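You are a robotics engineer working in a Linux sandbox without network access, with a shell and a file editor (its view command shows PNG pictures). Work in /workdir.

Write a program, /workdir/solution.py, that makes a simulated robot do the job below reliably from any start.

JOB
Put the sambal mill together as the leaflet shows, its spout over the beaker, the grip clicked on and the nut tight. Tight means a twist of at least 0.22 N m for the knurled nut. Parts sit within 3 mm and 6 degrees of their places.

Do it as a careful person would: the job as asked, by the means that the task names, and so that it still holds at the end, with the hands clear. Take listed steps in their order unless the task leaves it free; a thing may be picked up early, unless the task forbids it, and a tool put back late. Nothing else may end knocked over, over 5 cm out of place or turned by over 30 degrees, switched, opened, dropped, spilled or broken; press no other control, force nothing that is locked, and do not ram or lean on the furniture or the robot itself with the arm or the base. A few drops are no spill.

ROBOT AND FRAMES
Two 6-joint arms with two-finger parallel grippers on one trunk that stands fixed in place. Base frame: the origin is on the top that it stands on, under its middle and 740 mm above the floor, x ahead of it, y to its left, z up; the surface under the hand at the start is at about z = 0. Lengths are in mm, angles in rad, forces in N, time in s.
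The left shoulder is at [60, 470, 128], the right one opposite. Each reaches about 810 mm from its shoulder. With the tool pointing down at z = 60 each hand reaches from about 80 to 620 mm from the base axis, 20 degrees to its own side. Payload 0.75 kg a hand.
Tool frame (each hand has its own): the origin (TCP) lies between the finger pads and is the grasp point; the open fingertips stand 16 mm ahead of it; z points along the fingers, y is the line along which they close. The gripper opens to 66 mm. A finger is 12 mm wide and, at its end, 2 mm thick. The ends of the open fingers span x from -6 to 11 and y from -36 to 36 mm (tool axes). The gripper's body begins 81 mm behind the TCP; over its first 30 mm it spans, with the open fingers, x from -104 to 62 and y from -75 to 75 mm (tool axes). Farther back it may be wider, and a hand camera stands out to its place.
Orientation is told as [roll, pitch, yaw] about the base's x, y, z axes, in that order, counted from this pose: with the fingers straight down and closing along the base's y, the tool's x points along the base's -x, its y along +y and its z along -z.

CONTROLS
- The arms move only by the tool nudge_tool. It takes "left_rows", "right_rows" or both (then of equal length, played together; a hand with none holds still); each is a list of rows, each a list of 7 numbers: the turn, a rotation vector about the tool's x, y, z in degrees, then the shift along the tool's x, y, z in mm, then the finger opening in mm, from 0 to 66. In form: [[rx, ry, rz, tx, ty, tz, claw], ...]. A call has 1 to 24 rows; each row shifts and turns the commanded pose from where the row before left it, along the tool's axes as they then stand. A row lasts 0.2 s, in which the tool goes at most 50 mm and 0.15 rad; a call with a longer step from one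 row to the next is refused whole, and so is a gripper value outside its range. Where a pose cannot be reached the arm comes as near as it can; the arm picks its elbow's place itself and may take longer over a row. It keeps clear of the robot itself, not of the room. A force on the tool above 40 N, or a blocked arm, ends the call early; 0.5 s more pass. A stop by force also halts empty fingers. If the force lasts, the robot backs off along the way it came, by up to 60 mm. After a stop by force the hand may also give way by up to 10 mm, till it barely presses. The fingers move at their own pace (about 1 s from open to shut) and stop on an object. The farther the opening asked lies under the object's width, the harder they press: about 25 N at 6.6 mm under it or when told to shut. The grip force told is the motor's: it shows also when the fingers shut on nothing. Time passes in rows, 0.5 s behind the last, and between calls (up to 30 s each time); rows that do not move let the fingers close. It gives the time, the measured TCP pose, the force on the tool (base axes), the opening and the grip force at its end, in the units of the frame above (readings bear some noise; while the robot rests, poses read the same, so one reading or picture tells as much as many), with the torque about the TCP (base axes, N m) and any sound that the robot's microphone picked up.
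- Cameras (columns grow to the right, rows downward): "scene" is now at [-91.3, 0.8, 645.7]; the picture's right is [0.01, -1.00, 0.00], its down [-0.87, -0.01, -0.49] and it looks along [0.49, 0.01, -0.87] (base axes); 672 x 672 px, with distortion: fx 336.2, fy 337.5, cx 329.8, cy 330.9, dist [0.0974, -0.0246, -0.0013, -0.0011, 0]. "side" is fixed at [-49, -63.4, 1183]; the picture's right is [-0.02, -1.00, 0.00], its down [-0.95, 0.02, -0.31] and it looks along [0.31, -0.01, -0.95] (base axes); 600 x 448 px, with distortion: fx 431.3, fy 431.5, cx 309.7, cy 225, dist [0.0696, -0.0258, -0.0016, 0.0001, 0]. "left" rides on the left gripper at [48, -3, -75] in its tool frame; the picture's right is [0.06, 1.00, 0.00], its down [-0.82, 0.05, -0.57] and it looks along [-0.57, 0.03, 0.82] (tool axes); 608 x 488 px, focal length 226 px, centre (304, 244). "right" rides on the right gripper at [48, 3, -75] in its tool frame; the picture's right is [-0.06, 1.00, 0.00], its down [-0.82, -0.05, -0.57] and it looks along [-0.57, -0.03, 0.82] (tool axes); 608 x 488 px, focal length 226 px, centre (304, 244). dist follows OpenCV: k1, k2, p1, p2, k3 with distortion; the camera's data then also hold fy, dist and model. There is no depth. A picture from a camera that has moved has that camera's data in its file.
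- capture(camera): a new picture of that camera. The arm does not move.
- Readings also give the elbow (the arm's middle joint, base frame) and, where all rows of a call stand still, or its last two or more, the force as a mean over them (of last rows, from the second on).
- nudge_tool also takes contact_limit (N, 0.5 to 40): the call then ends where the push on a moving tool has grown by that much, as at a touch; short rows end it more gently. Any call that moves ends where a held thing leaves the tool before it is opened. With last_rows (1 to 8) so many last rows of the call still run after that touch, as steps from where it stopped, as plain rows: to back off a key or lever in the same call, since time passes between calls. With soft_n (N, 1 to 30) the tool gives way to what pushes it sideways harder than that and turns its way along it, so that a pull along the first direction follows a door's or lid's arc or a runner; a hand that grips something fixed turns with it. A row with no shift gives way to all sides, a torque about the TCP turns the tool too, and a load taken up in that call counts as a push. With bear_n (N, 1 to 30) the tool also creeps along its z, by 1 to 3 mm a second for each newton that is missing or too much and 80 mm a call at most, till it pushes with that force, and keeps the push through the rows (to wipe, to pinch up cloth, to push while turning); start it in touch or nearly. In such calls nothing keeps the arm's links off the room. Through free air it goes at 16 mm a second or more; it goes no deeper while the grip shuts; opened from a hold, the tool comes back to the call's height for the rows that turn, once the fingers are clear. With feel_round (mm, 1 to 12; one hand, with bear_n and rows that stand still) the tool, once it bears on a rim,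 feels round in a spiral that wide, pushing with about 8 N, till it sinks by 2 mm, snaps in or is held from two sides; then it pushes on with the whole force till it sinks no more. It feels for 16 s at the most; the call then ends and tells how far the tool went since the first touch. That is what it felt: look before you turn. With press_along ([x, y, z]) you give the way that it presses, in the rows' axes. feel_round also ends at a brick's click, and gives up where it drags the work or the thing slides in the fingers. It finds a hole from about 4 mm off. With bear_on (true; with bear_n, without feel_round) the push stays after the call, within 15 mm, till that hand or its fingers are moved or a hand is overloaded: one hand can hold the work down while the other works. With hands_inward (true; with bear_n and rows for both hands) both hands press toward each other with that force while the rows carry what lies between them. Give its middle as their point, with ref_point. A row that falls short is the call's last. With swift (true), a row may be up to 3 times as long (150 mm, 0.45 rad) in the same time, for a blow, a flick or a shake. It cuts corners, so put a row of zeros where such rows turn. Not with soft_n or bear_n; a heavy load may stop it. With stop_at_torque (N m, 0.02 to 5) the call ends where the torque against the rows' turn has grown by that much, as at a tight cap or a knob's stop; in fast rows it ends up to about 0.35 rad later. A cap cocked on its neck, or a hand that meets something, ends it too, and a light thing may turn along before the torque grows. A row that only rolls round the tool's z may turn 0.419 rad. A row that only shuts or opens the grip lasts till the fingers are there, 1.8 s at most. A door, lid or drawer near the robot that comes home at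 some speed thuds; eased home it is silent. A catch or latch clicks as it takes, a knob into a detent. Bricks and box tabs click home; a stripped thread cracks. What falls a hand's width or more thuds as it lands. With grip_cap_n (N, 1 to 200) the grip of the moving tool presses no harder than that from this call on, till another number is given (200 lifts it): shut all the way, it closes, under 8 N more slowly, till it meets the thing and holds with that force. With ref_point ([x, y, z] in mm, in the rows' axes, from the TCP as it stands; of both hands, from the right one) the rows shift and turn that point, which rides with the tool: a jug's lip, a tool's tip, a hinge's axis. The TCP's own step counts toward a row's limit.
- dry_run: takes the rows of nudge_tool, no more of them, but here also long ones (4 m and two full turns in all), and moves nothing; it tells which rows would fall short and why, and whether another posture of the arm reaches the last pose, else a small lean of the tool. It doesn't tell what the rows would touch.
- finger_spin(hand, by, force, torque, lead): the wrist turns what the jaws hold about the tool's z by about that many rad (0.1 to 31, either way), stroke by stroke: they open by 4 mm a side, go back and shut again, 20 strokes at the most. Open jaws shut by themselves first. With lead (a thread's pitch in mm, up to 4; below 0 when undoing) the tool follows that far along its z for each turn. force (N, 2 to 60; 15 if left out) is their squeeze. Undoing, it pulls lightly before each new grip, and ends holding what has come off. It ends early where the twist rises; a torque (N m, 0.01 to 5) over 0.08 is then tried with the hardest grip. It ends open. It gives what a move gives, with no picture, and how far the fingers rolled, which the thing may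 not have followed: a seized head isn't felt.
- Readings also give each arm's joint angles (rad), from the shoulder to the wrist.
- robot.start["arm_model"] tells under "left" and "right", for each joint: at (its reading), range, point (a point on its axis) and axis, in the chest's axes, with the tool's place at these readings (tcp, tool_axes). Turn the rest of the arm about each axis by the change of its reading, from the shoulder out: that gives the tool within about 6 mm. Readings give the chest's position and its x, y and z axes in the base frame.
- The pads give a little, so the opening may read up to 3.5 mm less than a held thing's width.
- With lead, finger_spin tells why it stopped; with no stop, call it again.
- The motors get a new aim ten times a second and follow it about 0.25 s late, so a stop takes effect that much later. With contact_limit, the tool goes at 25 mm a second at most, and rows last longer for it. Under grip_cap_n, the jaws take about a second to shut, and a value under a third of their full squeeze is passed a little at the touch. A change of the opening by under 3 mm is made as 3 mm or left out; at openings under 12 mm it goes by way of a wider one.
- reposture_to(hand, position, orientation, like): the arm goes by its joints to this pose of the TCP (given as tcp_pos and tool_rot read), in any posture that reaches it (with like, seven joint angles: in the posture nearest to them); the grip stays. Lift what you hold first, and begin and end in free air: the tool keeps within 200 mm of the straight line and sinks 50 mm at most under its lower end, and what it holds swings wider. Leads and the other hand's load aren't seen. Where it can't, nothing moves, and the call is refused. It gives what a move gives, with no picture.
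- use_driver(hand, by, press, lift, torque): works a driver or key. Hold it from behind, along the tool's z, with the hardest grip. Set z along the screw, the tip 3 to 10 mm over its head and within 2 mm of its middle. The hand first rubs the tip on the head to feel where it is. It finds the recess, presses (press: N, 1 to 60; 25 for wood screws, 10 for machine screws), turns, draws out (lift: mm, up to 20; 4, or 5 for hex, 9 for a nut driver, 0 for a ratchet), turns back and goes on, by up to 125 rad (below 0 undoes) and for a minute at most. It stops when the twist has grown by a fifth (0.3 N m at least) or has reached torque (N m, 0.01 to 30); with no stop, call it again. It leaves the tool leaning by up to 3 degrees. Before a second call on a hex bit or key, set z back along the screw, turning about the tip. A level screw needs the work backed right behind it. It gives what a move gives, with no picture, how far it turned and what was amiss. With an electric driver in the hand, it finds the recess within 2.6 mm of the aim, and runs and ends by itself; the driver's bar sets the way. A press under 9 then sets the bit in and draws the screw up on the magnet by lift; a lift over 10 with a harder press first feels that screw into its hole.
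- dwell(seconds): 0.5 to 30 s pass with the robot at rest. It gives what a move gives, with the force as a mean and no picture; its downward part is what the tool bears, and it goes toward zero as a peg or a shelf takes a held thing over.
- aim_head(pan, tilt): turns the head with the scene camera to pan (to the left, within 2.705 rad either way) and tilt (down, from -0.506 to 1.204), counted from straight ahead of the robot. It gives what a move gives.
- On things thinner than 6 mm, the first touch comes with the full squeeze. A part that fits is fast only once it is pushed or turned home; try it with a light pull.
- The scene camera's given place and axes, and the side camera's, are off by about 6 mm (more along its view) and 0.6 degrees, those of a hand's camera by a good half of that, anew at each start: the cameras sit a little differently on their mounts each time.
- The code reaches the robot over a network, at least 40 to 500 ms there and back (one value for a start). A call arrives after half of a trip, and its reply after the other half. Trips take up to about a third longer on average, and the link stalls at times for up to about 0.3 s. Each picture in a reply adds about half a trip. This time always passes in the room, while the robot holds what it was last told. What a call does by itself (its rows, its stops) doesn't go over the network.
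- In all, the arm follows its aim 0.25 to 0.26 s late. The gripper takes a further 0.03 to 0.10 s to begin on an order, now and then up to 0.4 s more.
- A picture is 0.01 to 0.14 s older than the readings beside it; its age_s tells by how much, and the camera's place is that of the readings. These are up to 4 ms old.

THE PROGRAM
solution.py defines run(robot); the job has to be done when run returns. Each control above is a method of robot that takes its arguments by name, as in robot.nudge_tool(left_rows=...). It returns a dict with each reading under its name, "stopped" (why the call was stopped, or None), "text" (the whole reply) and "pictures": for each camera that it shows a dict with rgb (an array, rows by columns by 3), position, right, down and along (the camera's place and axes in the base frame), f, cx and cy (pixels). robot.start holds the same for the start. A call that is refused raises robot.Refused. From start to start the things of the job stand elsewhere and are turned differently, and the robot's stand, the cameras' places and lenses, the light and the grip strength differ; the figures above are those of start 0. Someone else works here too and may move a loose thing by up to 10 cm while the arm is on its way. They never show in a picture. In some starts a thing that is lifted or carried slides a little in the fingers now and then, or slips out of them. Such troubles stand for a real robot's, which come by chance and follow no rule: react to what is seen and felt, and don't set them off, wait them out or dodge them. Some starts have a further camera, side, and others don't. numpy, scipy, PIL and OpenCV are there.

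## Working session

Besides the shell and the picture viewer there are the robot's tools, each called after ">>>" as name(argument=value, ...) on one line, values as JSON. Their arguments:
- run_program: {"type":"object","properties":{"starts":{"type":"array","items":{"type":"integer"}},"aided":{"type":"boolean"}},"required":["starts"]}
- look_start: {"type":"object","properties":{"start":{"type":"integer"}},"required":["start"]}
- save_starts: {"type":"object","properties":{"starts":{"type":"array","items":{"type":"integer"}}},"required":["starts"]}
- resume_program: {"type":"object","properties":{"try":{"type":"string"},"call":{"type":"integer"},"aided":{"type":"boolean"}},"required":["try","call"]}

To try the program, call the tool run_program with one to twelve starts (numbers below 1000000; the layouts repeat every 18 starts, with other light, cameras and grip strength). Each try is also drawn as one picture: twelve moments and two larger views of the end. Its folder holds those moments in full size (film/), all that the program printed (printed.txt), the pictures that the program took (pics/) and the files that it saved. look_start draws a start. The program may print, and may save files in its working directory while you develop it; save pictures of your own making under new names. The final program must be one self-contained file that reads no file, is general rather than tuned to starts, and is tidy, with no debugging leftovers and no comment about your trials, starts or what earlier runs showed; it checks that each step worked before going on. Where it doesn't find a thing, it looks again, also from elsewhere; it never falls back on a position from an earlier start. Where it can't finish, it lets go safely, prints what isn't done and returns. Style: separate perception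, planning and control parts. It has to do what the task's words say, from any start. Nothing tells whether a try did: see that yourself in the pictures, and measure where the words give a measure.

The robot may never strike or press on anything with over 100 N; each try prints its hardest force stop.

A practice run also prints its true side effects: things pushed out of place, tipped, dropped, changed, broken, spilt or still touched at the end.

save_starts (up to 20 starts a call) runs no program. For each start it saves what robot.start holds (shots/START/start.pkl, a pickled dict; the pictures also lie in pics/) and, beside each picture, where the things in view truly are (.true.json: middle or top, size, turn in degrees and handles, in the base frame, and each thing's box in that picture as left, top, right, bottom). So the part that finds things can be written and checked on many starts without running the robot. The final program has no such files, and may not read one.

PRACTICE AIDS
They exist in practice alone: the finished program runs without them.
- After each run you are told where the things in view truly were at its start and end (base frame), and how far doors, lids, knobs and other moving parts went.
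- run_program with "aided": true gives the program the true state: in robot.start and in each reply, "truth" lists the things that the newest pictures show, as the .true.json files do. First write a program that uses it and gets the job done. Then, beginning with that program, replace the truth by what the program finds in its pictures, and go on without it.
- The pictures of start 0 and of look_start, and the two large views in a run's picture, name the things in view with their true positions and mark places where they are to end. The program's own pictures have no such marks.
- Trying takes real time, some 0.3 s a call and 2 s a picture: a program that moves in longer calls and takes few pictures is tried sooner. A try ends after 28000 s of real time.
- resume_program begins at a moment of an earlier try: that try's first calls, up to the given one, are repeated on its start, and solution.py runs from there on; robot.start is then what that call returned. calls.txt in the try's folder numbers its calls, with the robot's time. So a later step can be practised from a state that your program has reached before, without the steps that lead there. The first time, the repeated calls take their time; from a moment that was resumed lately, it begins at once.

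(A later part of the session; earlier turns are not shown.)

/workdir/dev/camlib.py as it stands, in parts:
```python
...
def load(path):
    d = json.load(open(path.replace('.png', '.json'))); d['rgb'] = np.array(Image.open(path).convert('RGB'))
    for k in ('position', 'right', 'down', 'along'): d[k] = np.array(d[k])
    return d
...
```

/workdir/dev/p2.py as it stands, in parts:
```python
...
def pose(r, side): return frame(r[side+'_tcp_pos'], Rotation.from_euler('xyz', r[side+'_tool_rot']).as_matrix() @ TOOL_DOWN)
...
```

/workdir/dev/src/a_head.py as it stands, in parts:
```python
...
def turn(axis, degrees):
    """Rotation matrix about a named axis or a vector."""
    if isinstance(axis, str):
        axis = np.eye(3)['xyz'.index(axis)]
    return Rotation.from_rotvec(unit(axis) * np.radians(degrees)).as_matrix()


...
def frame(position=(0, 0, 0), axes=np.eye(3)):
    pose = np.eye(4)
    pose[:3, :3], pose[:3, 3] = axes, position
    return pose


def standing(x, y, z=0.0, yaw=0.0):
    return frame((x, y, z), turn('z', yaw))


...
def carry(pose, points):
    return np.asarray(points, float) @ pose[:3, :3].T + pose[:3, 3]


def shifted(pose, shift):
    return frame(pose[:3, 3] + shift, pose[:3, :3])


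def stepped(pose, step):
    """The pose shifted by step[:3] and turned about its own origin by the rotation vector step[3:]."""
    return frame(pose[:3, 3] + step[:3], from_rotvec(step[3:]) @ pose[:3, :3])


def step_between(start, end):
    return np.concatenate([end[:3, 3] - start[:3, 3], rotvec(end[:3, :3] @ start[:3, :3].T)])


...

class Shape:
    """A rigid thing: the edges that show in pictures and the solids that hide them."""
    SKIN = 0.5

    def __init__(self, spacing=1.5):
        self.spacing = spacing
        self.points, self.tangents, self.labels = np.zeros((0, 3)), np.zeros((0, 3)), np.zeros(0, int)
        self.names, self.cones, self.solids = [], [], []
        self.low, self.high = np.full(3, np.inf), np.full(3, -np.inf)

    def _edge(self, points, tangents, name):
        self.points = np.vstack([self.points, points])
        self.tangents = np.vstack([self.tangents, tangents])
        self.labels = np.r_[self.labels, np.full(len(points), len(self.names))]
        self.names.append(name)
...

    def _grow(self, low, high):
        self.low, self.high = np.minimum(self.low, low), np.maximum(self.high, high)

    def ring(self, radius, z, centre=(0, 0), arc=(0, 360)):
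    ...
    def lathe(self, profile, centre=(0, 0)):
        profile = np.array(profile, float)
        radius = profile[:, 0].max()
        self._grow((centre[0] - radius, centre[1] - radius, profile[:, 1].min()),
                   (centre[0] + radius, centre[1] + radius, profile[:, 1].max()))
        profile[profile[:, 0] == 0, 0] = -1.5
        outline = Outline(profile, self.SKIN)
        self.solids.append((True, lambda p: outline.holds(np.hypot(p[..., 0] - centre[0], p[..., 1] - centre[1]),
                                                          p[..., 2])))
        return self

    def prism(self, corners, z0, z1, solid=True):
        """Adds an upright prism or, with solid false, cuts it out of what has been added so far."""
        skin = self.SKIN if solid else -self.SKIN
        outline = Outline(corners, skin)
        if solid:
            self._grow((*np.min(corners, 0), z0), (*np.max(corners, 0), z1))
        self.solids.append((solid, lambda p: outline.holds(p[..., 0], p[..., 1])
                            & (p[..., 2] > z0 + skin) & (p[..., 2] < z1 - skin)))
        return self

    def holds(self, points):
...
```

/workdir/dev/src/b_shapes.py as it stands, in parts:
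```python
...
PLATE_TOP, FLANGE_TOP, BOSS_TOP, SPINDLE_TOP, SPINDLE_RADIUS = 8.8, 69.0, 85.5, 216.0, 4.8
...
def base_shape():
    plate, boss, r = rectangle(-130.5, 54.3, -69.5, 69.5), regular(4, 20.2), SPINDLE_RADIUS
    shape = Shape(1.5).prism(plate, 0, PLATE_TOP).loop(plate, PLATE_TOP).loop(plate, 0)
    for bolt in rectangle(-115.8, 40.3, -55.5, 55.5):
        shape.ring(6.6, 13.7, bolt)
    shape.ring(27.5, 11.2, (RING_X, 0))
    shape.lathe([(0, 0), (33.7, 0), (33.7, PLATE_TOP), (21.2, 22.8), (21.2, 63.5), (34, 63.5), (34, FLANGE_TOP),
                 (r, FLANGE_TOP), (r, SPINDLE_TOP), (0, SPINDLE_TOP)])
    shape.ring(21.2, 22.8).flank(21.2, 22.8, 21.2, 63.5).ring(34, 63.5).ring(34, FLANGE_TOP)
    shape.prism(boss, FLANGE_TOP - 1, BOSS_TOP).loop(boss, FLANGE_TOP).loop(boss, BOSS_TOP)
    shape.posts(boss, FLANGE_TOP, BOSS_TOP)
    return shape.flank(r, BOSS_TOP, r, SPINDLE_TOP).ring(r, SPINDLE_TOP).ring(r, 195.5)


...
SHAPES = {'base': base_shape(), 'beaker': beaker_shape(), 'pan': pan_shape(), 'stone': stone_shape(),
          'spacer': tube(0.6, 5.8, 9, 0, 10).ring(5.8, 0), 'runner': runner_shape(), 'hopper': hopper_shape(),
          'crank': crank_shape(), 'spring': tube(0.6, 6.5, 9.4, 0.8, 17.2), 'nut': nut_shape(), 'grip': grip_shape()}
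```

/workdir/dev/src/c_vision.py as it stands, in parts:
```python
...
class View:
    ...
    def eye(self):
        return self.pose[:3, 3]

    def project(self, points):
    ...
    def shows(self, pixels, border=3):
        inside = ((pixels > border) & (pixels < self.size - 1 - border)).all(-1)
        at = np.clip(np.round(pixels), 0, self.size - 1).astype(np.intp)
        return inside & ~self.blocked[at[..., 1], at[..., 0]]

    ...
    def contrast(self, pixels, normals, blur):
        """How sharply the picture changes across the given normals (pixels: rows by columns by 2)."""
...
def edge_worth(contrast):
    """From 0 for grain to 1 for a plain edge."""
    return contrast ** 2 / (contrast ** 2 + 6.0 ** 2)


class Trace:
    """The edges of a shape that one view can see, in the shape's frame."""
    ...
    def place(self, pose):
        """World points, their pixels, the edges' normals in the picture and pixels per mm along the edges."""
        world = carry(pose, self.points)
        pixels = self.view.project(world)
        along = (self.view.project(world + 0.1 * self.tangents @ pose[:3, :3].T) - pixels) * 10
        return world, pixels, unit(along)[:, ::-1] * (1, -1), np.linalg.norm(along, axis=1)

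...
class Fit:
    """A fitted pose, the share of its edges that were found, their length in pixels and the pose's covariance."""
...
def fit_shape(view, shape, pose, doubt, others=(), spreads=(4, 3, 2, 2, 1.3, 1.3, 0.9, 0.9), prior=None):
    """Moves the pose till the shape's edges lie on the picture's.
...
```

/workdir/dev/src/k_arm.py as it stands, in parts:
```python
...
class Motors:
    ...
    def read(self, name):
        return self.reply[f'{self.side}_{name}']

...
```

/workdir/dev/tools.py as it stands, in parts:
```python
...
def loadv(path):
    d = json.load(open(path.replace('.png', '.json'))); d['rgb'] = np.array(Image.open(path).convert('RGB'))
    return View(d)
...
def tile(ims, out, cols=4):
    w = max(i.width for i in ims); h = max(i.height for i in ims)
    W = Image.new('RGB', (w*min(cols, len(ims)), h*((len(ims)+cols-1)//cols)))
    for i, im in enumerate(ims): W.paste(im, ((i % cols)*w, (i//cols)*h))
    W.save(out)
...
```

>>> run_program(starts=[18,19,20,21,22,23,24,25,26], aided=true)

```text
start 18: the program ran to its end; ended at 7 s after 4 calls; force stops 0; side effects: none; picture: runs/012_start18/film.png
truly, at the start (base frame, mm): steel beaker middle [452.0, 362.0, 23.0], turned 81.0 degrees; spouted catch pan middle [360.0, 222.0, 14.0], turned 98.0 degrees; grooved bed stone middle [136.0, 192.0, 11.0], turned 44.0 degrees; brass spacer middle [237.0, 313.0, 5.0], turned 137.0 degrees; runner stone middle [242.0, -116.0, 40.0], turned -6.0 degrees; mill hopper middle [394.0, -116.0, 23.0], turned 91.0 degrees; crank arm middle [367.0, -318.0, 18.0], turned -66.0 degrees; pressure spring middle [522.0, 126.0, 9.0], turned -74.0 degrees; knurled nut middle [183.0, -227.0, 8.0], turned -113.0 degrees; wooden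 crank grip middle [456.0, 21.0, 14.0], turned 23.0 degrees; leaflet middle [625.0, -262.0, 133.0], turned -91.0 degrees
truly, at the end (base frame, mm): steel beaker middle [452.0, 362.0, 23.0], turned 81.0 degrees; spouted catch pan middle [360.0, 222.0, 14.0], turned 98.0 degrees; grooved bed stone middle [136.0, 192.0, 11.0], turned 44.0 degrees; brass spacer middle [237.0, 313.0, 5.0], turned 137.0 degrees; runner stone middle [242.0, -116.0, 40.0], turned -6.0 degrees; mill hopper middle [394.0, -116.0, 23.0], turned 91.0 degrees; crank arm middle [367.0, -318.0, 18.0], turned -66.0 degrees; pressure spring middle [522.0, 126.0, 9.0], turned -74.0 degrees; knurled nut middle [183.0, -227.0, 8.0], turned -113.0 degrees; wooden crank grip middle [456.0, 21.0, 14.0], turned 23.0 degrees; tomato middle [591.0, 450.0, 24.0], turned -90.0 degrees; tomato middle [586.0, 335.0, 25.0], turned -10.0 degrees

start 19: the program ran to its end; ended at 6 s after 4 calls; force stops 0; side effects: none; picture: runs/012_start19/film.png
truly, at the start (base frame, mm): steel beaker middle [305.0, 412.0, 23.0], turned 167.0 degrees; spouted catch pan middle [415.0, 110.0, 14.0], turned 44.0 degrees; grooved bed stone middle [108.0, 255.0, 11.0], turned -142.0 degrees; brass spacer middle [255.0, 196.0, 5.0], turned -107.0 degrees; runner stone middle [240.0, -268.0, 40.0], turned -62.0 degrees; mill hopper middle [374.0, -276.0, 23.0], turned -96.0 degrees; crank arm middle [258.0, -380.0, 18.0], turned -122.0 degrees; pressure spring middle [276.0, -141.0, 9.0], turned -43.0 degrees; knurled nut middle [423.0, -21.0, 8.0], turned 50.0 degrees; wooden crank grip middle [350.0, -142.0, 14.0], turned -76.0 degrees; leaflet middle [577.0, -265.0, 133.0], turned -90.0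 degrees; tomato middle [536.0, 285.0, 25.0], turned -10.0 degrees
truly, at the end (base frame, mm): steel beaker middle [305.0, 412.0, 23.0], turned 167.0 degrees; spouted catch pan middle [415.0, 110.0, 14.0], turned 44.0 degrees; grooved bed stone middle [108.0, 255.0, 11.0], turned -142.0 degrees; brass spacer middle [255.0, 196.0, 5.0], turned -107.0 degrees; runner stone middle [240.0, -268.0, 40.0], turned -62.0 degrees; mill hopper middle [374.0, -276.0, 23.0], turned -96.0 degrees; crank arm middle [258.0, -380.0, 18.0], turned -122.0 degrees; pressure spring middle [276.0, -141.0, 9.0], turned -43.0 degrees; knurled nut middle [423.0, -21.0, 8.0], turned 50.0 degrees; wooden crank grip middle [350.0, -142.0, 14.0], turned -76.0 degrees; tomato middle [541.0, 400.0, 24.0], turned -90.0 degrees; leaflet middle [577.0, -265.0, 133.0], turned -90.0 degrees; tomato middle [536.0, 285.0, 25.0], turned -10.0 degrees; enamel plate middle [561.0, 340.0, 8.0], turned -90.0 degrees; tomato middle [586.0, 340.0, 25.0], turned -50.0 degrees

start 20: the program ran to its end; ended at 3 s after 4 calls; force stops 0; side effects: none; picture: runs/012_start20/film.png
truly, at the start (base frame, mm): steel beaker middle [267.0, 117.0, 23.0], turned 132.0 degrees; spouted catch pan middle [324.0, 273.0, 14.0], turned -83.0 degrees; grooved bed stone middle [402.0, -26.0, 11.0], turned 4.0 degrees; brass spacer middle [446.0, 51.0, 5.0], turned -89.0 degrees; runner stone middle [279.0, -333.0, 40.0], turned 122.0 degrees; mill hopper middle [360.0, -187.0, 23.0], turned -64.0 degrees; crank arm middle [63.0, -309.0, 18.0], turned 33.0 degrees; pressure spring middle [76.0, 253.0, 9.0], turned 52.0 degrees; knurled nut middle [64.0, -83.0, 8.0], turned -87.0 degrees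; wooden crank grip middle [187.0, -304.0, 14.0], turned 156.0 degrees; leaflet middle [564.0, -247.0, 133.0], turned -88.0 degrees; tomato middle [541.0, 400.0, 24.0], turned -90.0 degrees; tomato middle [536.0, 285.0, 25.0], turned -10.0 degrees; enamel plate middle [561.0, 340.0, 8.0], turned -90.0 degrees; tomato middle [586.0, 340.0, 25.0], turned -50.0 degrees
truly, at the end (base frame, mm): steel beaker middle [267.0, 117.0, 23.0], turned 132.0 degrees; spouted catch pan middle [324.0, 273.0, 14.0], turned -83.0 degrees; grooved bed stone middle [402.0, -26.0, 11.0], turned 4.0 degrees; brass spacer middle [446.0, 51.0, 5.0], turned -89.0 degrees; runner stone middle [279.0, -333.0, 40.0], turned 122.0 degrees; mill hopper middle [360.0, -187.0, 23.0], turned -64.0 degrees; crank arm middle [63.0, -309.0, 18.0], turned 33.0 degrees; pressure spring middle [76.0, 253.0, 9.0], turned 52.0 degrees; knurled nut middle [64.0, -83.0, 8.0], turned -87.0 degrees; wooden crank grip middle [187.0, -304.0, 14.0], turned 156.0 degrees; tomato middle [541.0, 400.0, 24.0], turned -90.0 degrees; leaflet middle [564.0, -247.0, 133.0], turned -88.0 degrees; tomato middle [536.0, 285.0, 25.0], turned -10.0 degrees; enamel plate middle [561.0, 340.0, 8.0], turned -90.0 degrees; tomato middle [586.0, 340.0, 25.0], turned -50.0 degrees

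start 21: the program ran to its end; ended at 6 s after 4 calls; force stops 0; side effects: none; picture: runs/012_start21/film.png
truly, at the start (base frame, mm): steel beaker middle [301.0, 360.0, 23.0], turned 48.0 degrees; spouted catch pan middle [536.0, 218.0, 14.0], turned 89.0 degrees; grooved bed stone middle [213.0, 186.0, 11.0], turned -82.0 degrees; brass spacer middle [392.0, 317.0, 5.0], turned 153.0 degrees; runner stone middle [479.0, 80.0, 40.0], turned -8.0 degrees; mill hopper middle [454.0, -117.0, 23.0], turned 7.0 degrees; crank arm middle [262.0, -317.0, 18.0], turned 17.0 degrees; pressure spring middle [186.0, 304.0, 9.0], turned -41.0 degrees; knurled nut middle [234.0, -209.0, 8.0], turned 40.0 degrees; wooden crank grip middle [163.0, 39.0, 14.0], turned 76.0 degrees
truly, at the end (base frame, mm): steel beaker middle [301.0, 360.0, 23.0], turned 48.0 degrees; spouted catch pan middle [536.0, 218.0, 14.0], turned 89.0 degrees; grooved bed stone middle [213.0, 186.0, 11.0], turned -82.0 degrees; brass spacer middle [392.0, 317.0, 5.0], turned 153.0 degrees; runner stone middle [479.0, 80.0, 40.0], turned -8.0 degrees; mill hopper middle [454.0, -117.0, 23.0], turned 7.0 degrees; crank arm middle [262.0, -317.0, 18.0], turned 17.0 degrees; pressure spring middle [186.0, 304.0, 9.0], turned -41.0 degrees; knurled nut middle [234.0, -209.0, 8.0], turned 40.0 degrees; wooden crank grip middle [163.0, 39.0, 14.0], turned 76.0 degrees

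start 22: the program ran to its end; ended at 6 s after 4 calls; force stops 0; side effects: none; picture: runs/012_start22/film.png
truly, at the start (base frame, mm): steel beaker middle [75.0, 138.0, 23.0], turned -2.0 degrees; spouted catch pan middle [326.0, 154.0, 14.0], turned -92.0 degrees; grooved bed stone middle [36.0, 225.0, 11.0], turned -76.0 degrees; brass spacer middle [36.0, 301.0, 5.0], turned -81.0 degrees; runner stone middle [247.0, -7.0, 40.0], turned 119.0 degrees; mill hopper middle [220.0, -123.0, 23.0], turned 177.0 degrees; crank arm middle [104.0, -107.0, 18.0], turned -120.0 degrees; pressure spring middle [145.0, 237.0, 9.0], turned -82.0 degrees; knurled nut middle [205.0, -408.0, 8.0], turned -39.0 degrees; wooden crank grip middle [-100.0, -205.0, 14.0], turned 77.0 degrees; leaflet middle [411.0, -148.0, 133.0], turned -91.0 degrees; tomato middle [386.0, 335.0, 25.0], turned -10.0 degrees
truly, at the end (base frame, mm): steel beaker middle [75.0, 138.0, 23.0], turned -2.0 degrees; spouted catch pan middle [326.0, 154.0, 14.0], turned -92.0 degrees; grooved bed stone middle [36.0, 225.0, 11.0], turned -76.0 degrees; brass spacer middle [36.0, 301.0, 5.0], turned -81.0 degrees; runner stone middle [247.0, -7.0, 40.0], turned 119.0 degrees; mill hopper middle [220.0, -123.0, 23.0], turned 177.0 degrees; crank arm middle [104.0, -107.0, 18.0], turned -120.0 degrees; pressure spring middle [145.0, 237.0, 9.0], turned -82.0 degrees; knurled nut middle [205.0, -408.0, 8.0], turned -39.0 degrees; wooden crank grip middle [-100.0, -205.0, 14.0], turned 77.0 degrees; tomato middle [391.0, 450.0, 24.0], turned -90.0 degrees; tomato middle [386.0, 335.0, 25.0], turned -10.0 degrees; tomato middle [436.0, 390.0, 25.0], turned -50.0 degrees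; enamel plate middle [411.0, 390.0, 8.0], turned -90.0 degrees; leaflet middle [425.0, -805.0, 133.0], turned -90.0 degrees; leaflet middle [411.0, -148.0, 133.0], turned -91.0 degrees

start 23: the program ran to its end; ended at 6 s after 4 calls; force stops 0; side effects: none; picture: runs/012_start23/film.png
truly, at the start (base frame, mm): steel beaker middle [320.0, 423.0, 23.0], turned -179.0 degrees; spouted catch pan middle [402.0, 174.0, 14.0], turned -126.0 degrees; grooved bed stone middle [180.0, 363.0, 11.0], turned 73.0 degrees; brass spacer middle [82.0, 115.0, 5.0], turned 81.0 degrees; runner stone middle [166.0, -150.0, 40.0], turned 83.0 degrees; mill hopper middle [289.0, -212.0, 23.0], turned 156.0 degrees; crank arm middle [58.0, -284.0, 18.0], turned -153.0 degrees; pressure spring middle [48.0, 65.0, 9.0], turned -97.0 degrees; knurled nut middle [406.0, -202.0, 8.0], turned -60.0 degrees; wooden crank grip middle [171.0, -277.0, 14.0], turned 44.0 degrees; leaflet middle [572.0, -252.0, 133.0], turned -89.0 degrees; tomato middle [536.0, 335.0, 25.0], turned -10.0 degrees
truly, at the end (base frame, mm): steel beaker middle [320.0, 423.0, 23.0], turned -179.0 degrees; spouted catch pan middle [402.0, 174.0, 14.0], turned -126.0 degrees; grooved bed stone middle [180.0, 363.0, 11.0], turned 73.0 degrees; brass spacer middle [82.0, 115.0, 5.0], turned 81.0 degrees; runner stone middle [166.0, -150.0, 40.0], turned 83.0 degrees; mill hopper middle [289.0, -212.0, 23.0], turned 156.0 degrees; crank arm middle [58.0, -284.0, 18.0], turned -153.0 degrees; pressure spring middle [48.0, 65.0, 9.0], turned -97.0 degrees; knurled nut middle [406.0, -202.0, 8.0], turned -60.0 degrees; wooden crank grip middle [171.0, -277.0, 14.0], turned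 44.0 degrees; tomato middle [541.0, 450.0, 24.0], turned -90.0 degrees; tomato middle [536.0, 335.0, 25.0], turned -10.0 degrees; leaflet middle [572.0, -252.0, 133.0], turned -89.0 degrees; enamel plate middle [561.0, 390.0, 8.0], turned -90.0 degrees; tomato middle [586.0, 390.0, 25.0], turned -50.0 degrees

start 24: the program ran to its end; ended at 5 s after 4 calls; force stops 0; side effects: none; picture: runs/012_start24/film.png
truly, at the start (base frame, mm): steel beaker middle [144.0, 241.0, 23.0], turned -92.0 degrees; spouted catch pan middle [426.0, 147.0, 14.0], turned 47.0 degrees; grooved bed stone middle [277.0, 263.0, 11.0], turned 93.0 degrees; brass spacer middle [376.0, 301.0, 5.0], turned 9.0 degrees; runner stone middle [216.0, -354.0, 40.0], turned -74.0 degrees; mill hopper middle [356.0, -158.0, 23.0], turned 172.0 degrees; crank arm middle [124.0, -158.0, 18.0], turned 149.0 degrees; pressure spring middle [489.0, 324.0, 9.0], turned 15.0 degrees; knurled nut middle [230.0, -233.0, 8.0], turned -58.0 degrees; wooden crank grip middle [460.0, -259.0, 14.0], turned 33.0 degrees; leaflet middle [611.0, -269.0, 133.0], turned -89.0 degrees; tomato middle [591.0, 450.0, 24.0], turned -90.0 degrees; tomato middle [586.0, 335.0, 25.0], turned -10.0 degrees
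truly, at the end (base frame, mm): steel beaker middle [144.0, 241.0, 23.0], turned -92.0 degrees; spouted catch pan middle [426.0, 147.0, 14.0], turned 47.0 degrees; grooved bed stone middle [277.0, 263.0, 11.0], turned 93.0 degrees; brass spacer middle [376.0, 301.0, 5.0], turned 9.0 degrees; runner stone middle [216.0, -354.0, 40.0], turned -74.0 degrees; mill hopper middle [356.0, -158.0, 23.0], turned 172.0 degrees; crank arm middle [124.0, -158.0, 18.0], turned 149.0 degrees; pressure spring middle [489.0, 324.0, 9.0], turned 15.0 degrees; knurled nut middle [230.0, -233.0, 8.0], turned -58.0 degrees; wooden crank grip middle [460.0, -259.0, 14.0], turned 33.0 degrees; tomato middle [591.0, 450.0, 24.0], turned -90.0 degrees; tomato middle [586.0, 335.0, 25.0], turned -10.0 degrees; leaflet middle [611.0, -269.0, 133.0], turned -89.0 degrees

start 25: the program ran to its end; ended at 2 s after 4 calls; force stops 0; side effects: none; picture: runs/012_start25/film.png
truly, at the start (base frame, mm): steel beaker middle [151.0, 129.0, 23.0], turned -70.0 degrees; spouted catch pan middle [464.0, 26.0, 14.0], turned 6.0 degrees; grooved bed stone middle [54.0, 100.0, 11.0], turned -170.0 degrees; brass spacer middle [470.0, 198.0, 5.0], turned 71.0 degrees; runner stone middle [91.0, -145.0, 40.0], turned -87.0 degrees; mill hopper middle [307.0, -233.0, 23.0], turned -136.0 degrees; crank arm middle [61.0, -303.0, 18.0], turned 67.0 degrees; pressure spring middle [357.0, 100.0, 9.0], turned -119.0 degrees; knurled nut middle [406.0, -356.0, 8.0], turned -43.0 degrees; wooden crank grip middle [245.0, -114.0, 14.0], turned -96.0 degrees; leaflet middle [559.0, -291.0, 133.0], turned -89.0 degrees; tomato middle [541.0, 400.0, 24.0], turned -90.0 degrees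; tomato middle [536.0, 285.0, 25.0], turned -10.0 degrees; enamel plate middle [561.0, 340.0, 8.0], turned -90.0 degrees; tomato middle [586.0, 340.0, 25.0], turned -50.0 degrees
truly, at the end (base frame, mm): steel beaker middle [151.0, 129.0, 23.0], turned -70.0 degrees; spouted catch pan middle [464.0, 26.0, 14.0], turned 6.0 degrees; grooved bed stone middle [54.0, 100.0, 11.0], turned -170.0 degrees; brass spacer middle [470.0, 198.0, 5.0], turned 71.0 degrees; runner stone middle [91.0, -145.0, 40.0], turned -87.0 degrees; mill hopper middle [307.0, -233.0, 23.0], turned -136.0 degrees; crank arm middle [61.0, -303.0, 18.0], turned 67.0 degrees; pressure spring middle [357.0, 100.0, 9.0], turned -119.0 degrees; knurled nut middle [406.0, -356.0, 8.0], turned -43.0 degrees; wooden crank grip middle [245.0, -114.0, 14.0], turned -96.0 degrees; tomato middle [541.0, 400.0, 24.0], turned -90.0 degrees; leaflet middle [559.0, -291.0, 133.0], turned -89.0 degrees; tomato middle [536.0, 285.0, 25.0], turned -10.0 degrees; enamel plate middle [561.0, 340.0, 8.0], turned -90.0 degrees; tomato middle [586.0, 340.0, 25.0], turned -50.0 degrees

start 26: the program ran to its end; ended at 4 s after 4 calls; force stops 0; side effects: none; picture: runs/012_start26/film.png
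truly, at the start (base frame, mm): steel beaker middle [484.0, 325.0, 23.0], turned 108.0 degrees; spouted catch pan middle [458.0, 160.0, 14.0], turned -176.0 degrees; grooved bed stone middle [174.0, 8.0, 11.0], turned -31.0 degrees; brass spacer middle [293.0, 266.0, 5.0], turned -154.0 degrees; runner stone middle [324.0, -197.0, 40.0], turned 12.0 degrees; mill hopper middle [454.0, -195.0, 23.0], turned -166.0 degrees; crank arm middle [188.0, -252.0, 18.0], turned 42.0 degrees; pressure spring middle [528.0, 30.0, 9.0], turned -143.0 degrees; knurled nut middle [378.0, -338.0, 8.0], turned 25.0 degrees; wooden crank grip middle [498.0, -76.0, 14.0], turned -12.0 degrees; tomato middle [641.0, 400.0, 24.0], turned -90.0 degrees; tomato middle [636.0, 285.0, 25.0], turned -10.0 degrees; enamel plate middle [661.0, 340.0, 8.0], turned -90.0 degrees; tomato middle [686.0, 340.0, 25.0], turned -50.0 degrees; leaflet middle [668.0, -251.0, 133.0], turned -87.0 degrees
truly, at the end (base frame, mm): steel beaker middle [484.0, 325.0, 23.0], turned 108.0 degrees; spouted catch pan middle [458.0, 160.0, 14.0], turned -176.0 degrees; grooved bed stone middle [174.0, 8.0, 11.0], turned -31.0 degrees; brass spacer middle [293.0, 266.0, 5.0], turned -154.0 degrees; runner stone middle [324.0, -197.0, 40.0], turned 12.0 degrees; mill hopper middle [454.0, -195.0, 23.0], turned -166.0 degrees; crank arm middle [188.0, -252.0, 18.0], turned 42.0 degrees; pressure spring middle [528.0, 30.0, 9.0], turned -143.0 degrees; knurled nut middle [378.0, -338.0, 8.0], turned 25.0 degrees; wooden crank grip middle [498.0, -76.0, 14.0], turned -12.0 degrees
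```

```bash
ls /workdir/runs
```

```text
002_start5
003_start0
004_start0
005_start0
006_start0
007_start3
008_start3
009_start3
010_start0
011_start3
012_start18
012_start19
012_start20
012_start21
012_start22
012_start23
012_start24
012_start25
012_start26
```

```bash
cd /workdir; ls runs/012_start19/pics; python3 - <<'EOF'
import sys; sys.path.insert(0,'/workdir/dev')
from tools import *
ims=[]
for s in (19,22,23,25):
    f=sorted(glob.glob(f'/workdir/runs/012_start{s}/pics/*_scene.png'))[-1]; v=loadv(f)
    c=v.project([[680,520,0],[680,-520,0],[-130,-430,0],[-130,430,0]]); lo=np.maximum(c.min(0),0); hi=np.minimum(c.max(0),v.size)
    im=Image.open(f).convert('RGB').crop((*lo,*hi)); ims.append(im.resize((800,int(800*im.height/im.width)),Image.BICUBIC)); print(v.size,v.focal,v.eye)
tile(ims,'/workdir/v/a.png',2)
EOF
```

```text
000_left.json
000_left.png
000_right.json
000_right.png
000_scene.json
000_scene.png
000_side.json
000_side.png
004_scene.json
004_scene.png
005_side.json
005_side.png
[672 672] [265.9 266.9] [-81.7   1.1 656.3]
[672 672] [254.  254.9] [-98.8  -5.  639.3]
[672 672] [300.3 301.4] [-96.7   2.5 640.9]
[672 672] [328.9 330. ] [-95.  -17.6 644.3]
```

View /workdir/v/a.png

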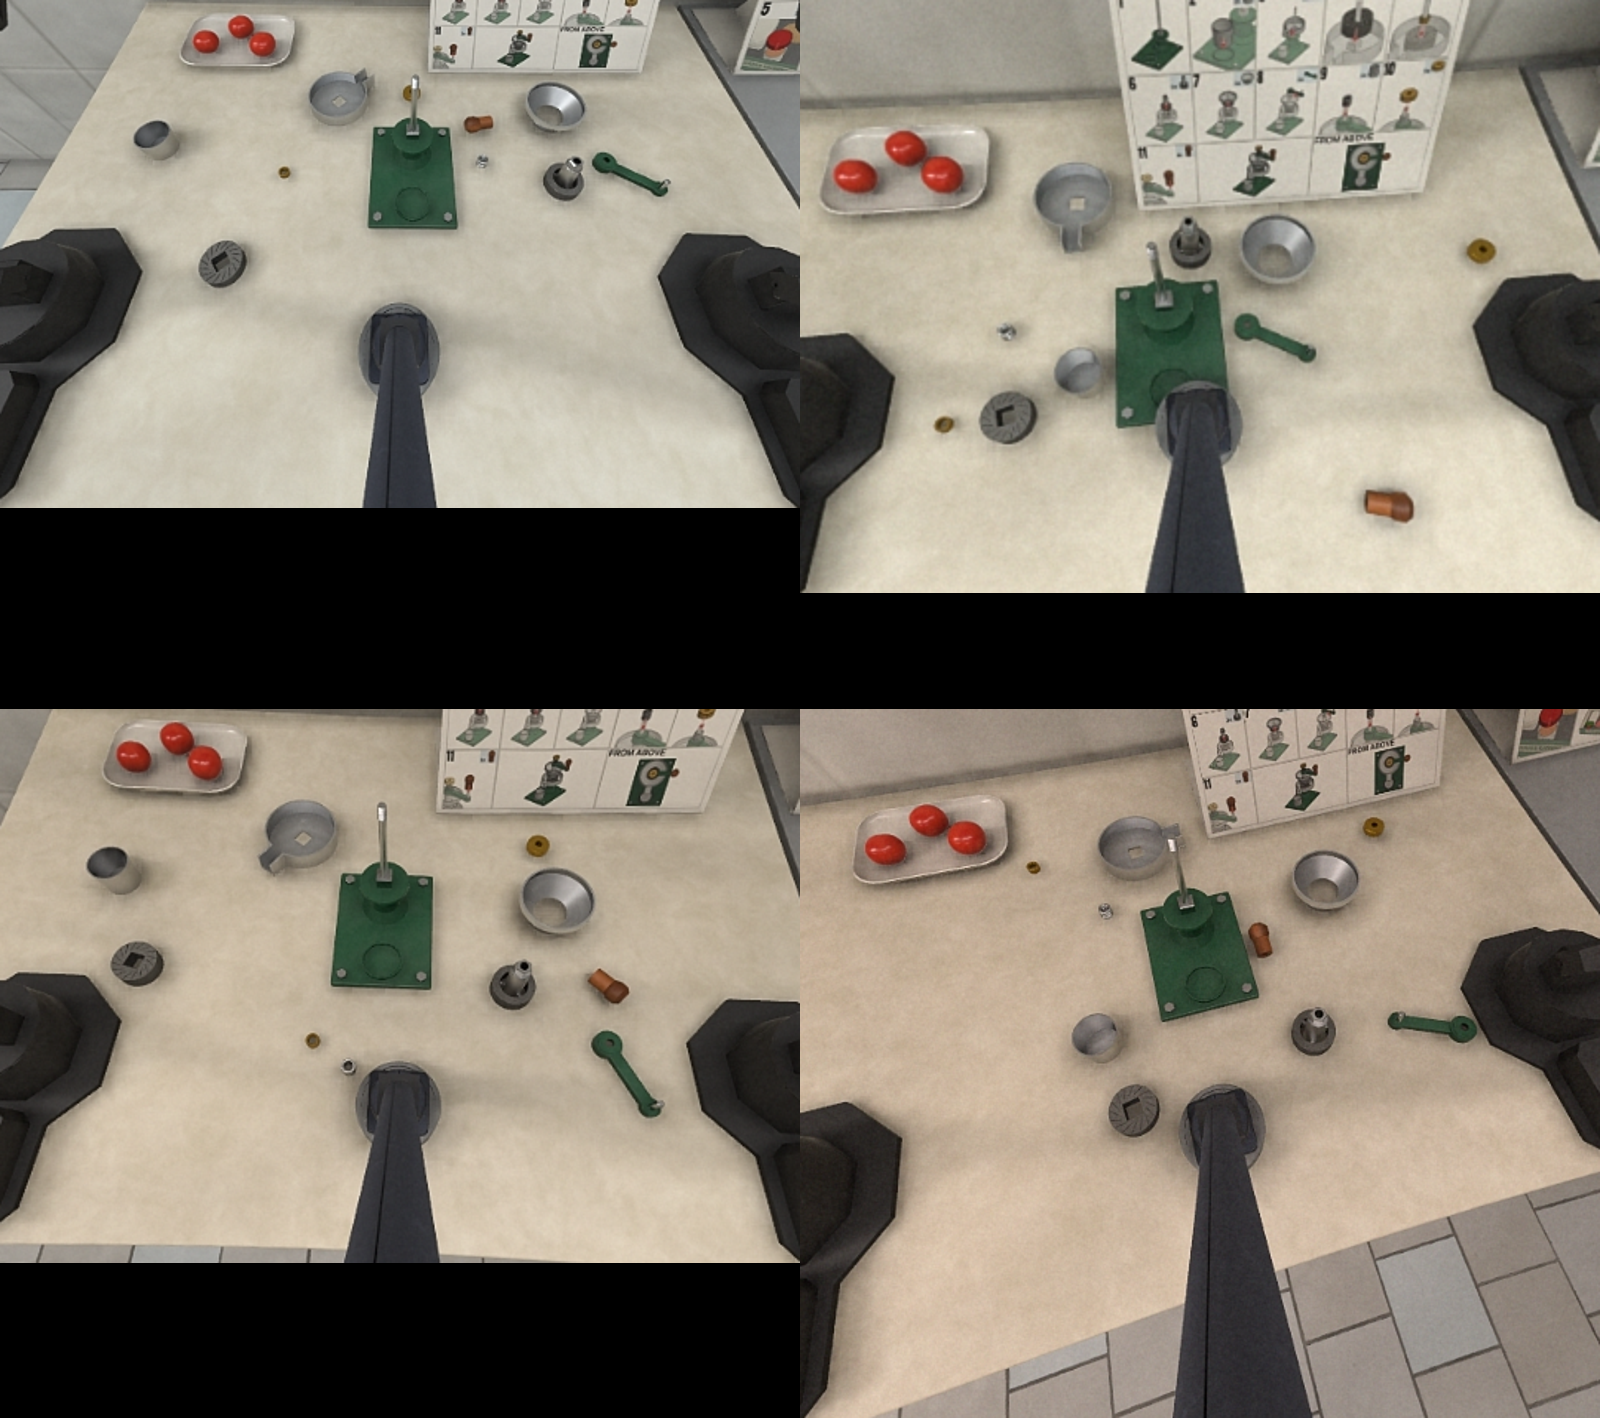

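```bash
cd /workdir; sed -n 1,30p dev/joint.py | grep -n -A14 "def T0"; python3 - <<'EOF'
import re
s=open('/workdir/dev/src/a_head.py').read()
s=s.replace('''class Shape:
    """A rigid thing: the edges that show in pictures and the solids that hide them."""
    SKIN = 0.5

    def __init__(self, spacing=1.5):
        self.spacing = spacing
''','''def along_outline(corners, step):
    """Points on a closed polygon, no farther apart than step."""
    return np.vstack([np.linspace(a, b, int(np.ceil(np.linalg.norm(b - a) / step)), endpoint=False)
                      for a, b in zip(corners, np.roll(corners, -1, 0))])


class Shape:
    """A rigid thing: the edges that show in pictures, the solids that hide them and points on its skin."""
    SKIN, GRAIN = 0.5, 6.0

    def __init__(self, spacing=1.5):
        self.spacing = spacing
        self.cloud = np.zeros((0, 3))
''')
s=s.replace('''        profile[profile[:, 0] == 0, 0] = -1.5
''','''        for r, z in along_outline(profile, self.GRAIN):
            angles = np.linspace(0, 2 * np.pi, int(np.ceil(2 * np.pi * r / self.GRAIN)), endpoint=False)
            skin = np.c_[centre[0] + r * np.cos(angles), centre[1] + r * np.sin(angles), np.full(len(angles), z)]
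            self.cloud = np.vstack([self.cloud, skin])
        profile[profile[:, 0] == 0, 0] = -1.5
''')
s=s.replace('''            self._grow((*np.min(corners, 0), z0), (*np.max(corners, 0), z1))
''','''            self._grow((*np.min(corners, 0), z0), (*np.max(corners, 0), z1))
            rim = along_outline(corners, self.GRAIN)
            for z in np.linspace(z0, z1, int(np.ceil((z1 - z0) / self.GRAIN)) + 1):
                self.cloud = np.vstack([self.cloud, np.c_[rim, np.full(len(rim), z)]])
''')
open('/workdir/dev/src/a_head.py','w').write(s)
EOF
cat >> dev/src/c_vision.py <<'EOF'


def seek_shape(view, shape, pose, doubt, reach, yaws=(0,), others=(), keep=3):
    """Tries the shape within reach of the pose, at each of these further yaws, and fits the likeliest tries."""
    step = 1.6 * np.linalg.norm(pose[:3, 3] - view.eye) / view.focal[0]
    line = np.arange(-int(reach / step), int(reach / step) + 1) * step
    shifts = np.stack(np.broadcast_arrays(line[:, None], line, 0.0), -1)
    tries = []
    for yaw in yaws:
        turned = stepped(pose, np.array([0, 0, 0, 0, 0, yaw]))
        trace = Trace(view, shape, turned, others)
        if len(trace.points) < 8:
            continue
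        some = slice(None, None, 1 + len(trace.points) // 140)
        world, _, normals, _ = trace.place(turned)
        pixels = view.project(world[some] + shifts.reshape(-1, 1, 3))
        worth = edge_worth(view.contrast(pixels, normals[some], 1.4) * 0.4) * view.shows(pixels)
        scores = worth.mean(1).reshape(shifts.shape[:2])
        for at in zip(*np.nonzero(scores == ndimage.maximum_filter(scores, 5))):
            tries.append((scores[at], shifted(turned, shifts[at])))
    tries.sort(key=lambda entry: -entry[0])
    fits = [fit_shape(view, shape, start, doubt, others) for _, start in tries[:keep]]
    return max(fits, key=lambda fit: fit.score, default=Fit(pose, 0.0, 0.0, np.eye(6)))


def silhouette(view, shape, pose, border=0):
    """The pixels that a thing covers, its holes included, and a border round them."""
    covered = np.zeros(view.blocked.shape, np.uint8)
    pixels = np.round(view.project(carry(pose, shape.cloud))).astype(np.int32)
    for first, last in shape.pieces:
        cv2.fillConvexPoly(covered, cv2.convexHull(np.clip(pixels[first:last], -2000, 2000)), 1)
    return cv2.dilate(covered, np.ones((2 * border + 1,) * 2, np.uint8)) > 0
EOF
python3 - <<'EOF'
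s=open('/workdir/dev/src/a_head.py').read()
s=s.replace("        self.cloud = np.zeros((0, 3))\n","        self.cloud, self.pieces = np.zeros((0, 3)), []\n")
s=s.replace('''        for r, z in along_outline(profile, self.GRAIN):
            angles = np.linspace(0, 2 * np.pi, int(np.ceil(2 * np.pi * r / self.GRAIN)), endpoint=False)
            skin = np.c_[centre[0] + r * np.cos(angles), centre[1] + r * np.sin(angles), np.full(len(angles), z)]
            self.cloud = np.vstack([self.cloud, skin])
''','''        self._skin([np.c_[circle(r, self.GRAIN) + centre, np.full(len(circle(r, self.GRAIN)), z)]
                    for r, z in along_outline(profile, self.GRAIN)])
''')
s=s.replace('''            for z in np.linspace(z0, z1, int(np.ceil((z1 - z0) / self.GRAIN)) + 1):
                self.cloud = np.vstack([self.cloud, np.c_[rim, np.full(len(rim), z)]])
''','''            self._skin([np.c_[rim, np.full(len(rim), z)]
                        for z in np.linspace(z0, z1, int(np.ceil((z1 - z0) / self.GRAIN)) + 1)])
''')
s=s.replace('''    def _grow(self, low, high):
        self.low, self.high = np.minimum(self.low, low), np.maximum(self.high, high)
''','''    def _skin(self, loops):
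        first = len(self.cloud)
        self.cloud = np.vstack([self.cloud, *loops])
        self.pieces.append((first, len(self.cloud)))
        self.low, self.high = self.cloud.min(0) - 1, self.cloud.max(0) + 1
''')
s=s.replace('''        radius = profile[:, 0].max()
        self._grow((centre[0] - radius, centre[1] - radius, profile[:, 1].min()),
                   (centre[0] + radius, centre[1] + radius, profile[:, 1].max()))
''','')
s=s.replace('''            self._grow((*np.min(corners, 0), z0), (*np.max(corners, 0), z1))
''','')
s=s.replace("        self.low, self.high = np.full(3, np.inf), np.full(3, -np.inf)\n","        self.low = self.high = np.zeros(3)\n")
s=s.replace('''def along_outline(''','''def circle(radius, step):
    angles = np.linspace(0, 2 * np.pi, int(np.ceil(2 * np.pi * radius / step)), endpoint=False)
    return radius * np.c_[np.cos(angles), np.sin(angles)]


def along_outline(''')
open('/workdir/dev/src/a_head.py','w').write(s)
s=open('/workdir/dev/src/b_shapes.py').read()
s=s.replace('''    shape.lathe([(0, 0), (33.7, 0), (33.7, PLATE_TOP), (21.2, 22.8), (21.2, 63.5), (34, 63.5), (34, FLANGE_TOP),
                 (r, FLANGE_TOP), (r, SPINDLE_TOP), (0, SPINDLE_TOP)])
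''','''    shape.lathe([(0, 0), (33.7, 0), (33.7, PLATE_TOP), (21.2, 22.8), (21.2, 63.5), (34, 63.5), (34, FLANGE_TOP),
                 (0, FLANGE_TOP)])
    shape.lathe([(0, FLANGE_TOP), (r, FLANGE_TOP), (r, SPINDLE_TOP), (0, SPINDLE_TOP)])
''')
open('/workdir/dev/src/b_shapes.py','w').write(s)
EOF
cat >> dev/tools.py <<'EOF'
exec(open('/workdir/dev/truth.py').read())
EOF
cat > dev/truth.py <<'EOF'
TRUE_NAMES = {'steel beaker': 'beaker', 'spouted catch pan': 'pan', 'grooved bed stone': 'stone', 'brass spacer': 'spacer', 'runner stone': 'runner', 'mill hopper': 'hopper',
              'crank arm': 'crank', 'pressure spring': 'spring', 'knurled nut': 'nut', 'wooden crank grip': 'grip'}
def true_poses(truth):
    out = {}
    for t in truth:
        n = TRUE_NAMES.get(t['name'])
        if not n: continue
        c = np.array(t['centre'], float); yaw = t['yaw']; z = c[2] - SHAPES[n].cloud[:, 2].max()/2
        if n == 'pan': p = standing(c[0], c[1], z, yaw+90) @ frame((12.5, 0, 0))
        elif n == 'crank': p = standing(c[0], c[1], z, yaw) @ frame((-39.5, 0, 0))
        elif n == 'grip' and t.get('tilt', 84) > 45: p = standing(c[0], c[1], c[2], yaw) @ frame(axes=turn('y', -84)) @ frame((0, 0, -24))
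        else: p = standing(c[0], c[1], z, yaw)
        out[n] = p
    return out
EOF
cat > dev/s1.py <<'EOF'
from tools import *
rows={}
for s in range(18,27):
    log=pickle.load(open(f'/workdir/runs/012_start{s}/log.pkl','rb')); T=true_poses([r for n,k,r in log if k.get('camera')=='scene'][0]['truth'])
    v=loadv(sorted(glob.glob(f'/workdir/runs/012_start{s}/pics/*_scene.png'))[-1]); rgb=v.rgb.astype(float)
    for n,p in T.items():
        f=seek_shape(v,SHAPES[n],p,[8,8,3,.6,.6,3],18); m=silhouette(v,SHAPES[n],f.pose); ring=silhouette(v,SHAPES[n],f.pose,14)&~silhouette(v,SHAPES[n],f.pose,9)
        t=np.median(rgb[ring],0); r=np.log((rgb[m]+3)/(t+3)); c=np.c_[r.mean(1),r[:,0]-r[:,1],r[:,1]-r[:,2]]
        rows.setdefault(n,[]).append(np.r_[f.score,np.percentile(c,[20,50,80],axis=0).T.ravel(),step_between(p,f.pose)[:2]])
for n,r in rows.items(): print(n.ljust(7),np.mean(r,0),'minscore %.2f'%np.min(r,0)[0], np.std(r,0)[[2,5,8,10,11]])
EOF
cd dev; time python3 s1.py
```

```text
beaker  [ 0.76 -0.76 -0.47 -0.29 -0.05 -0.03 -0.   -0.11 -0.05  0.   -0.96  1.04] minscore 0.55 [0.07 0.01 0.03 6.9  4.07]
pan     [ 0.62 -0.5  -0.37 -0.29 -0.05 -0.04 -0.01 -0.1  -0.08 -0.02 -1.8  -0.11] minscore 0.51 [0.02 0.   0.   6.74 4.38]
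stone   [ 0.84 -0.94 -0.67 -0.55 -0.03 -0.02  0.   -0.05 -0.03 -0.   -1.82  1.62] minscore 0.63 [0.03 0.01 0.01 6.37 3.68]
spacer  [ 0.82 -1.05 -0.75 -0.32  0.05  0.13  0.2   0.11  0.35  0.6  -2.54  0.84] minscore 0.74 [0.09 0.03 0.09 7.21 3.58]
runner  [ 0.69 -1.06 -0.72 -0.39 -0.05 -0.02  0.   -0.05 -0.02  0.01 -2.39  1.63] minscore 0.48 [0.06 0.01 0.01 4.87 5.11]
hopper  [ 0.81 -0.55 -0.34 -0.11 -0.05 -0.03 -0.01 -0.1  -0.06 -0.01 -0.08  0.52] minscore 0.74 [0.02 0.   0.01 5.14 4.96]
crank   [ 0.8  -1.15 -1.02 -0.56 -0.48 -0.36 -0.1   0.05  0.15  0.19 -2.68  2.68] minscore 0.74 [0.05 0.03 0.02 4.28 5.17]
spring  [ 0.7  -0.59 -0.32 -0.17 -0.03 -0.02 -0.   -0.06 -0.03 -0.01 -2.23 -0.4 ] minscore 0.57 [0.08 0.01 0.01 6.87 4.03]
nut     [ 0.9  -0.95 -0.82 -0.48  0.09  0.19  0.22  0.24  0.69  0.93 -2.57  2.5 ] minscore 0.58 [0.16 0.05 0.21 5.48 5.63]
grip    [ 0.68 -1.05 -0.79 -0.45  0.12  0.33  0.44  0.08  0.27  0.37  0.6   2.22] minscore 0.38 [0.1  0.11 0.05 8.75 4.61]
real	0m4.500s
user	0m4.431s
sys	0m0.143s
```

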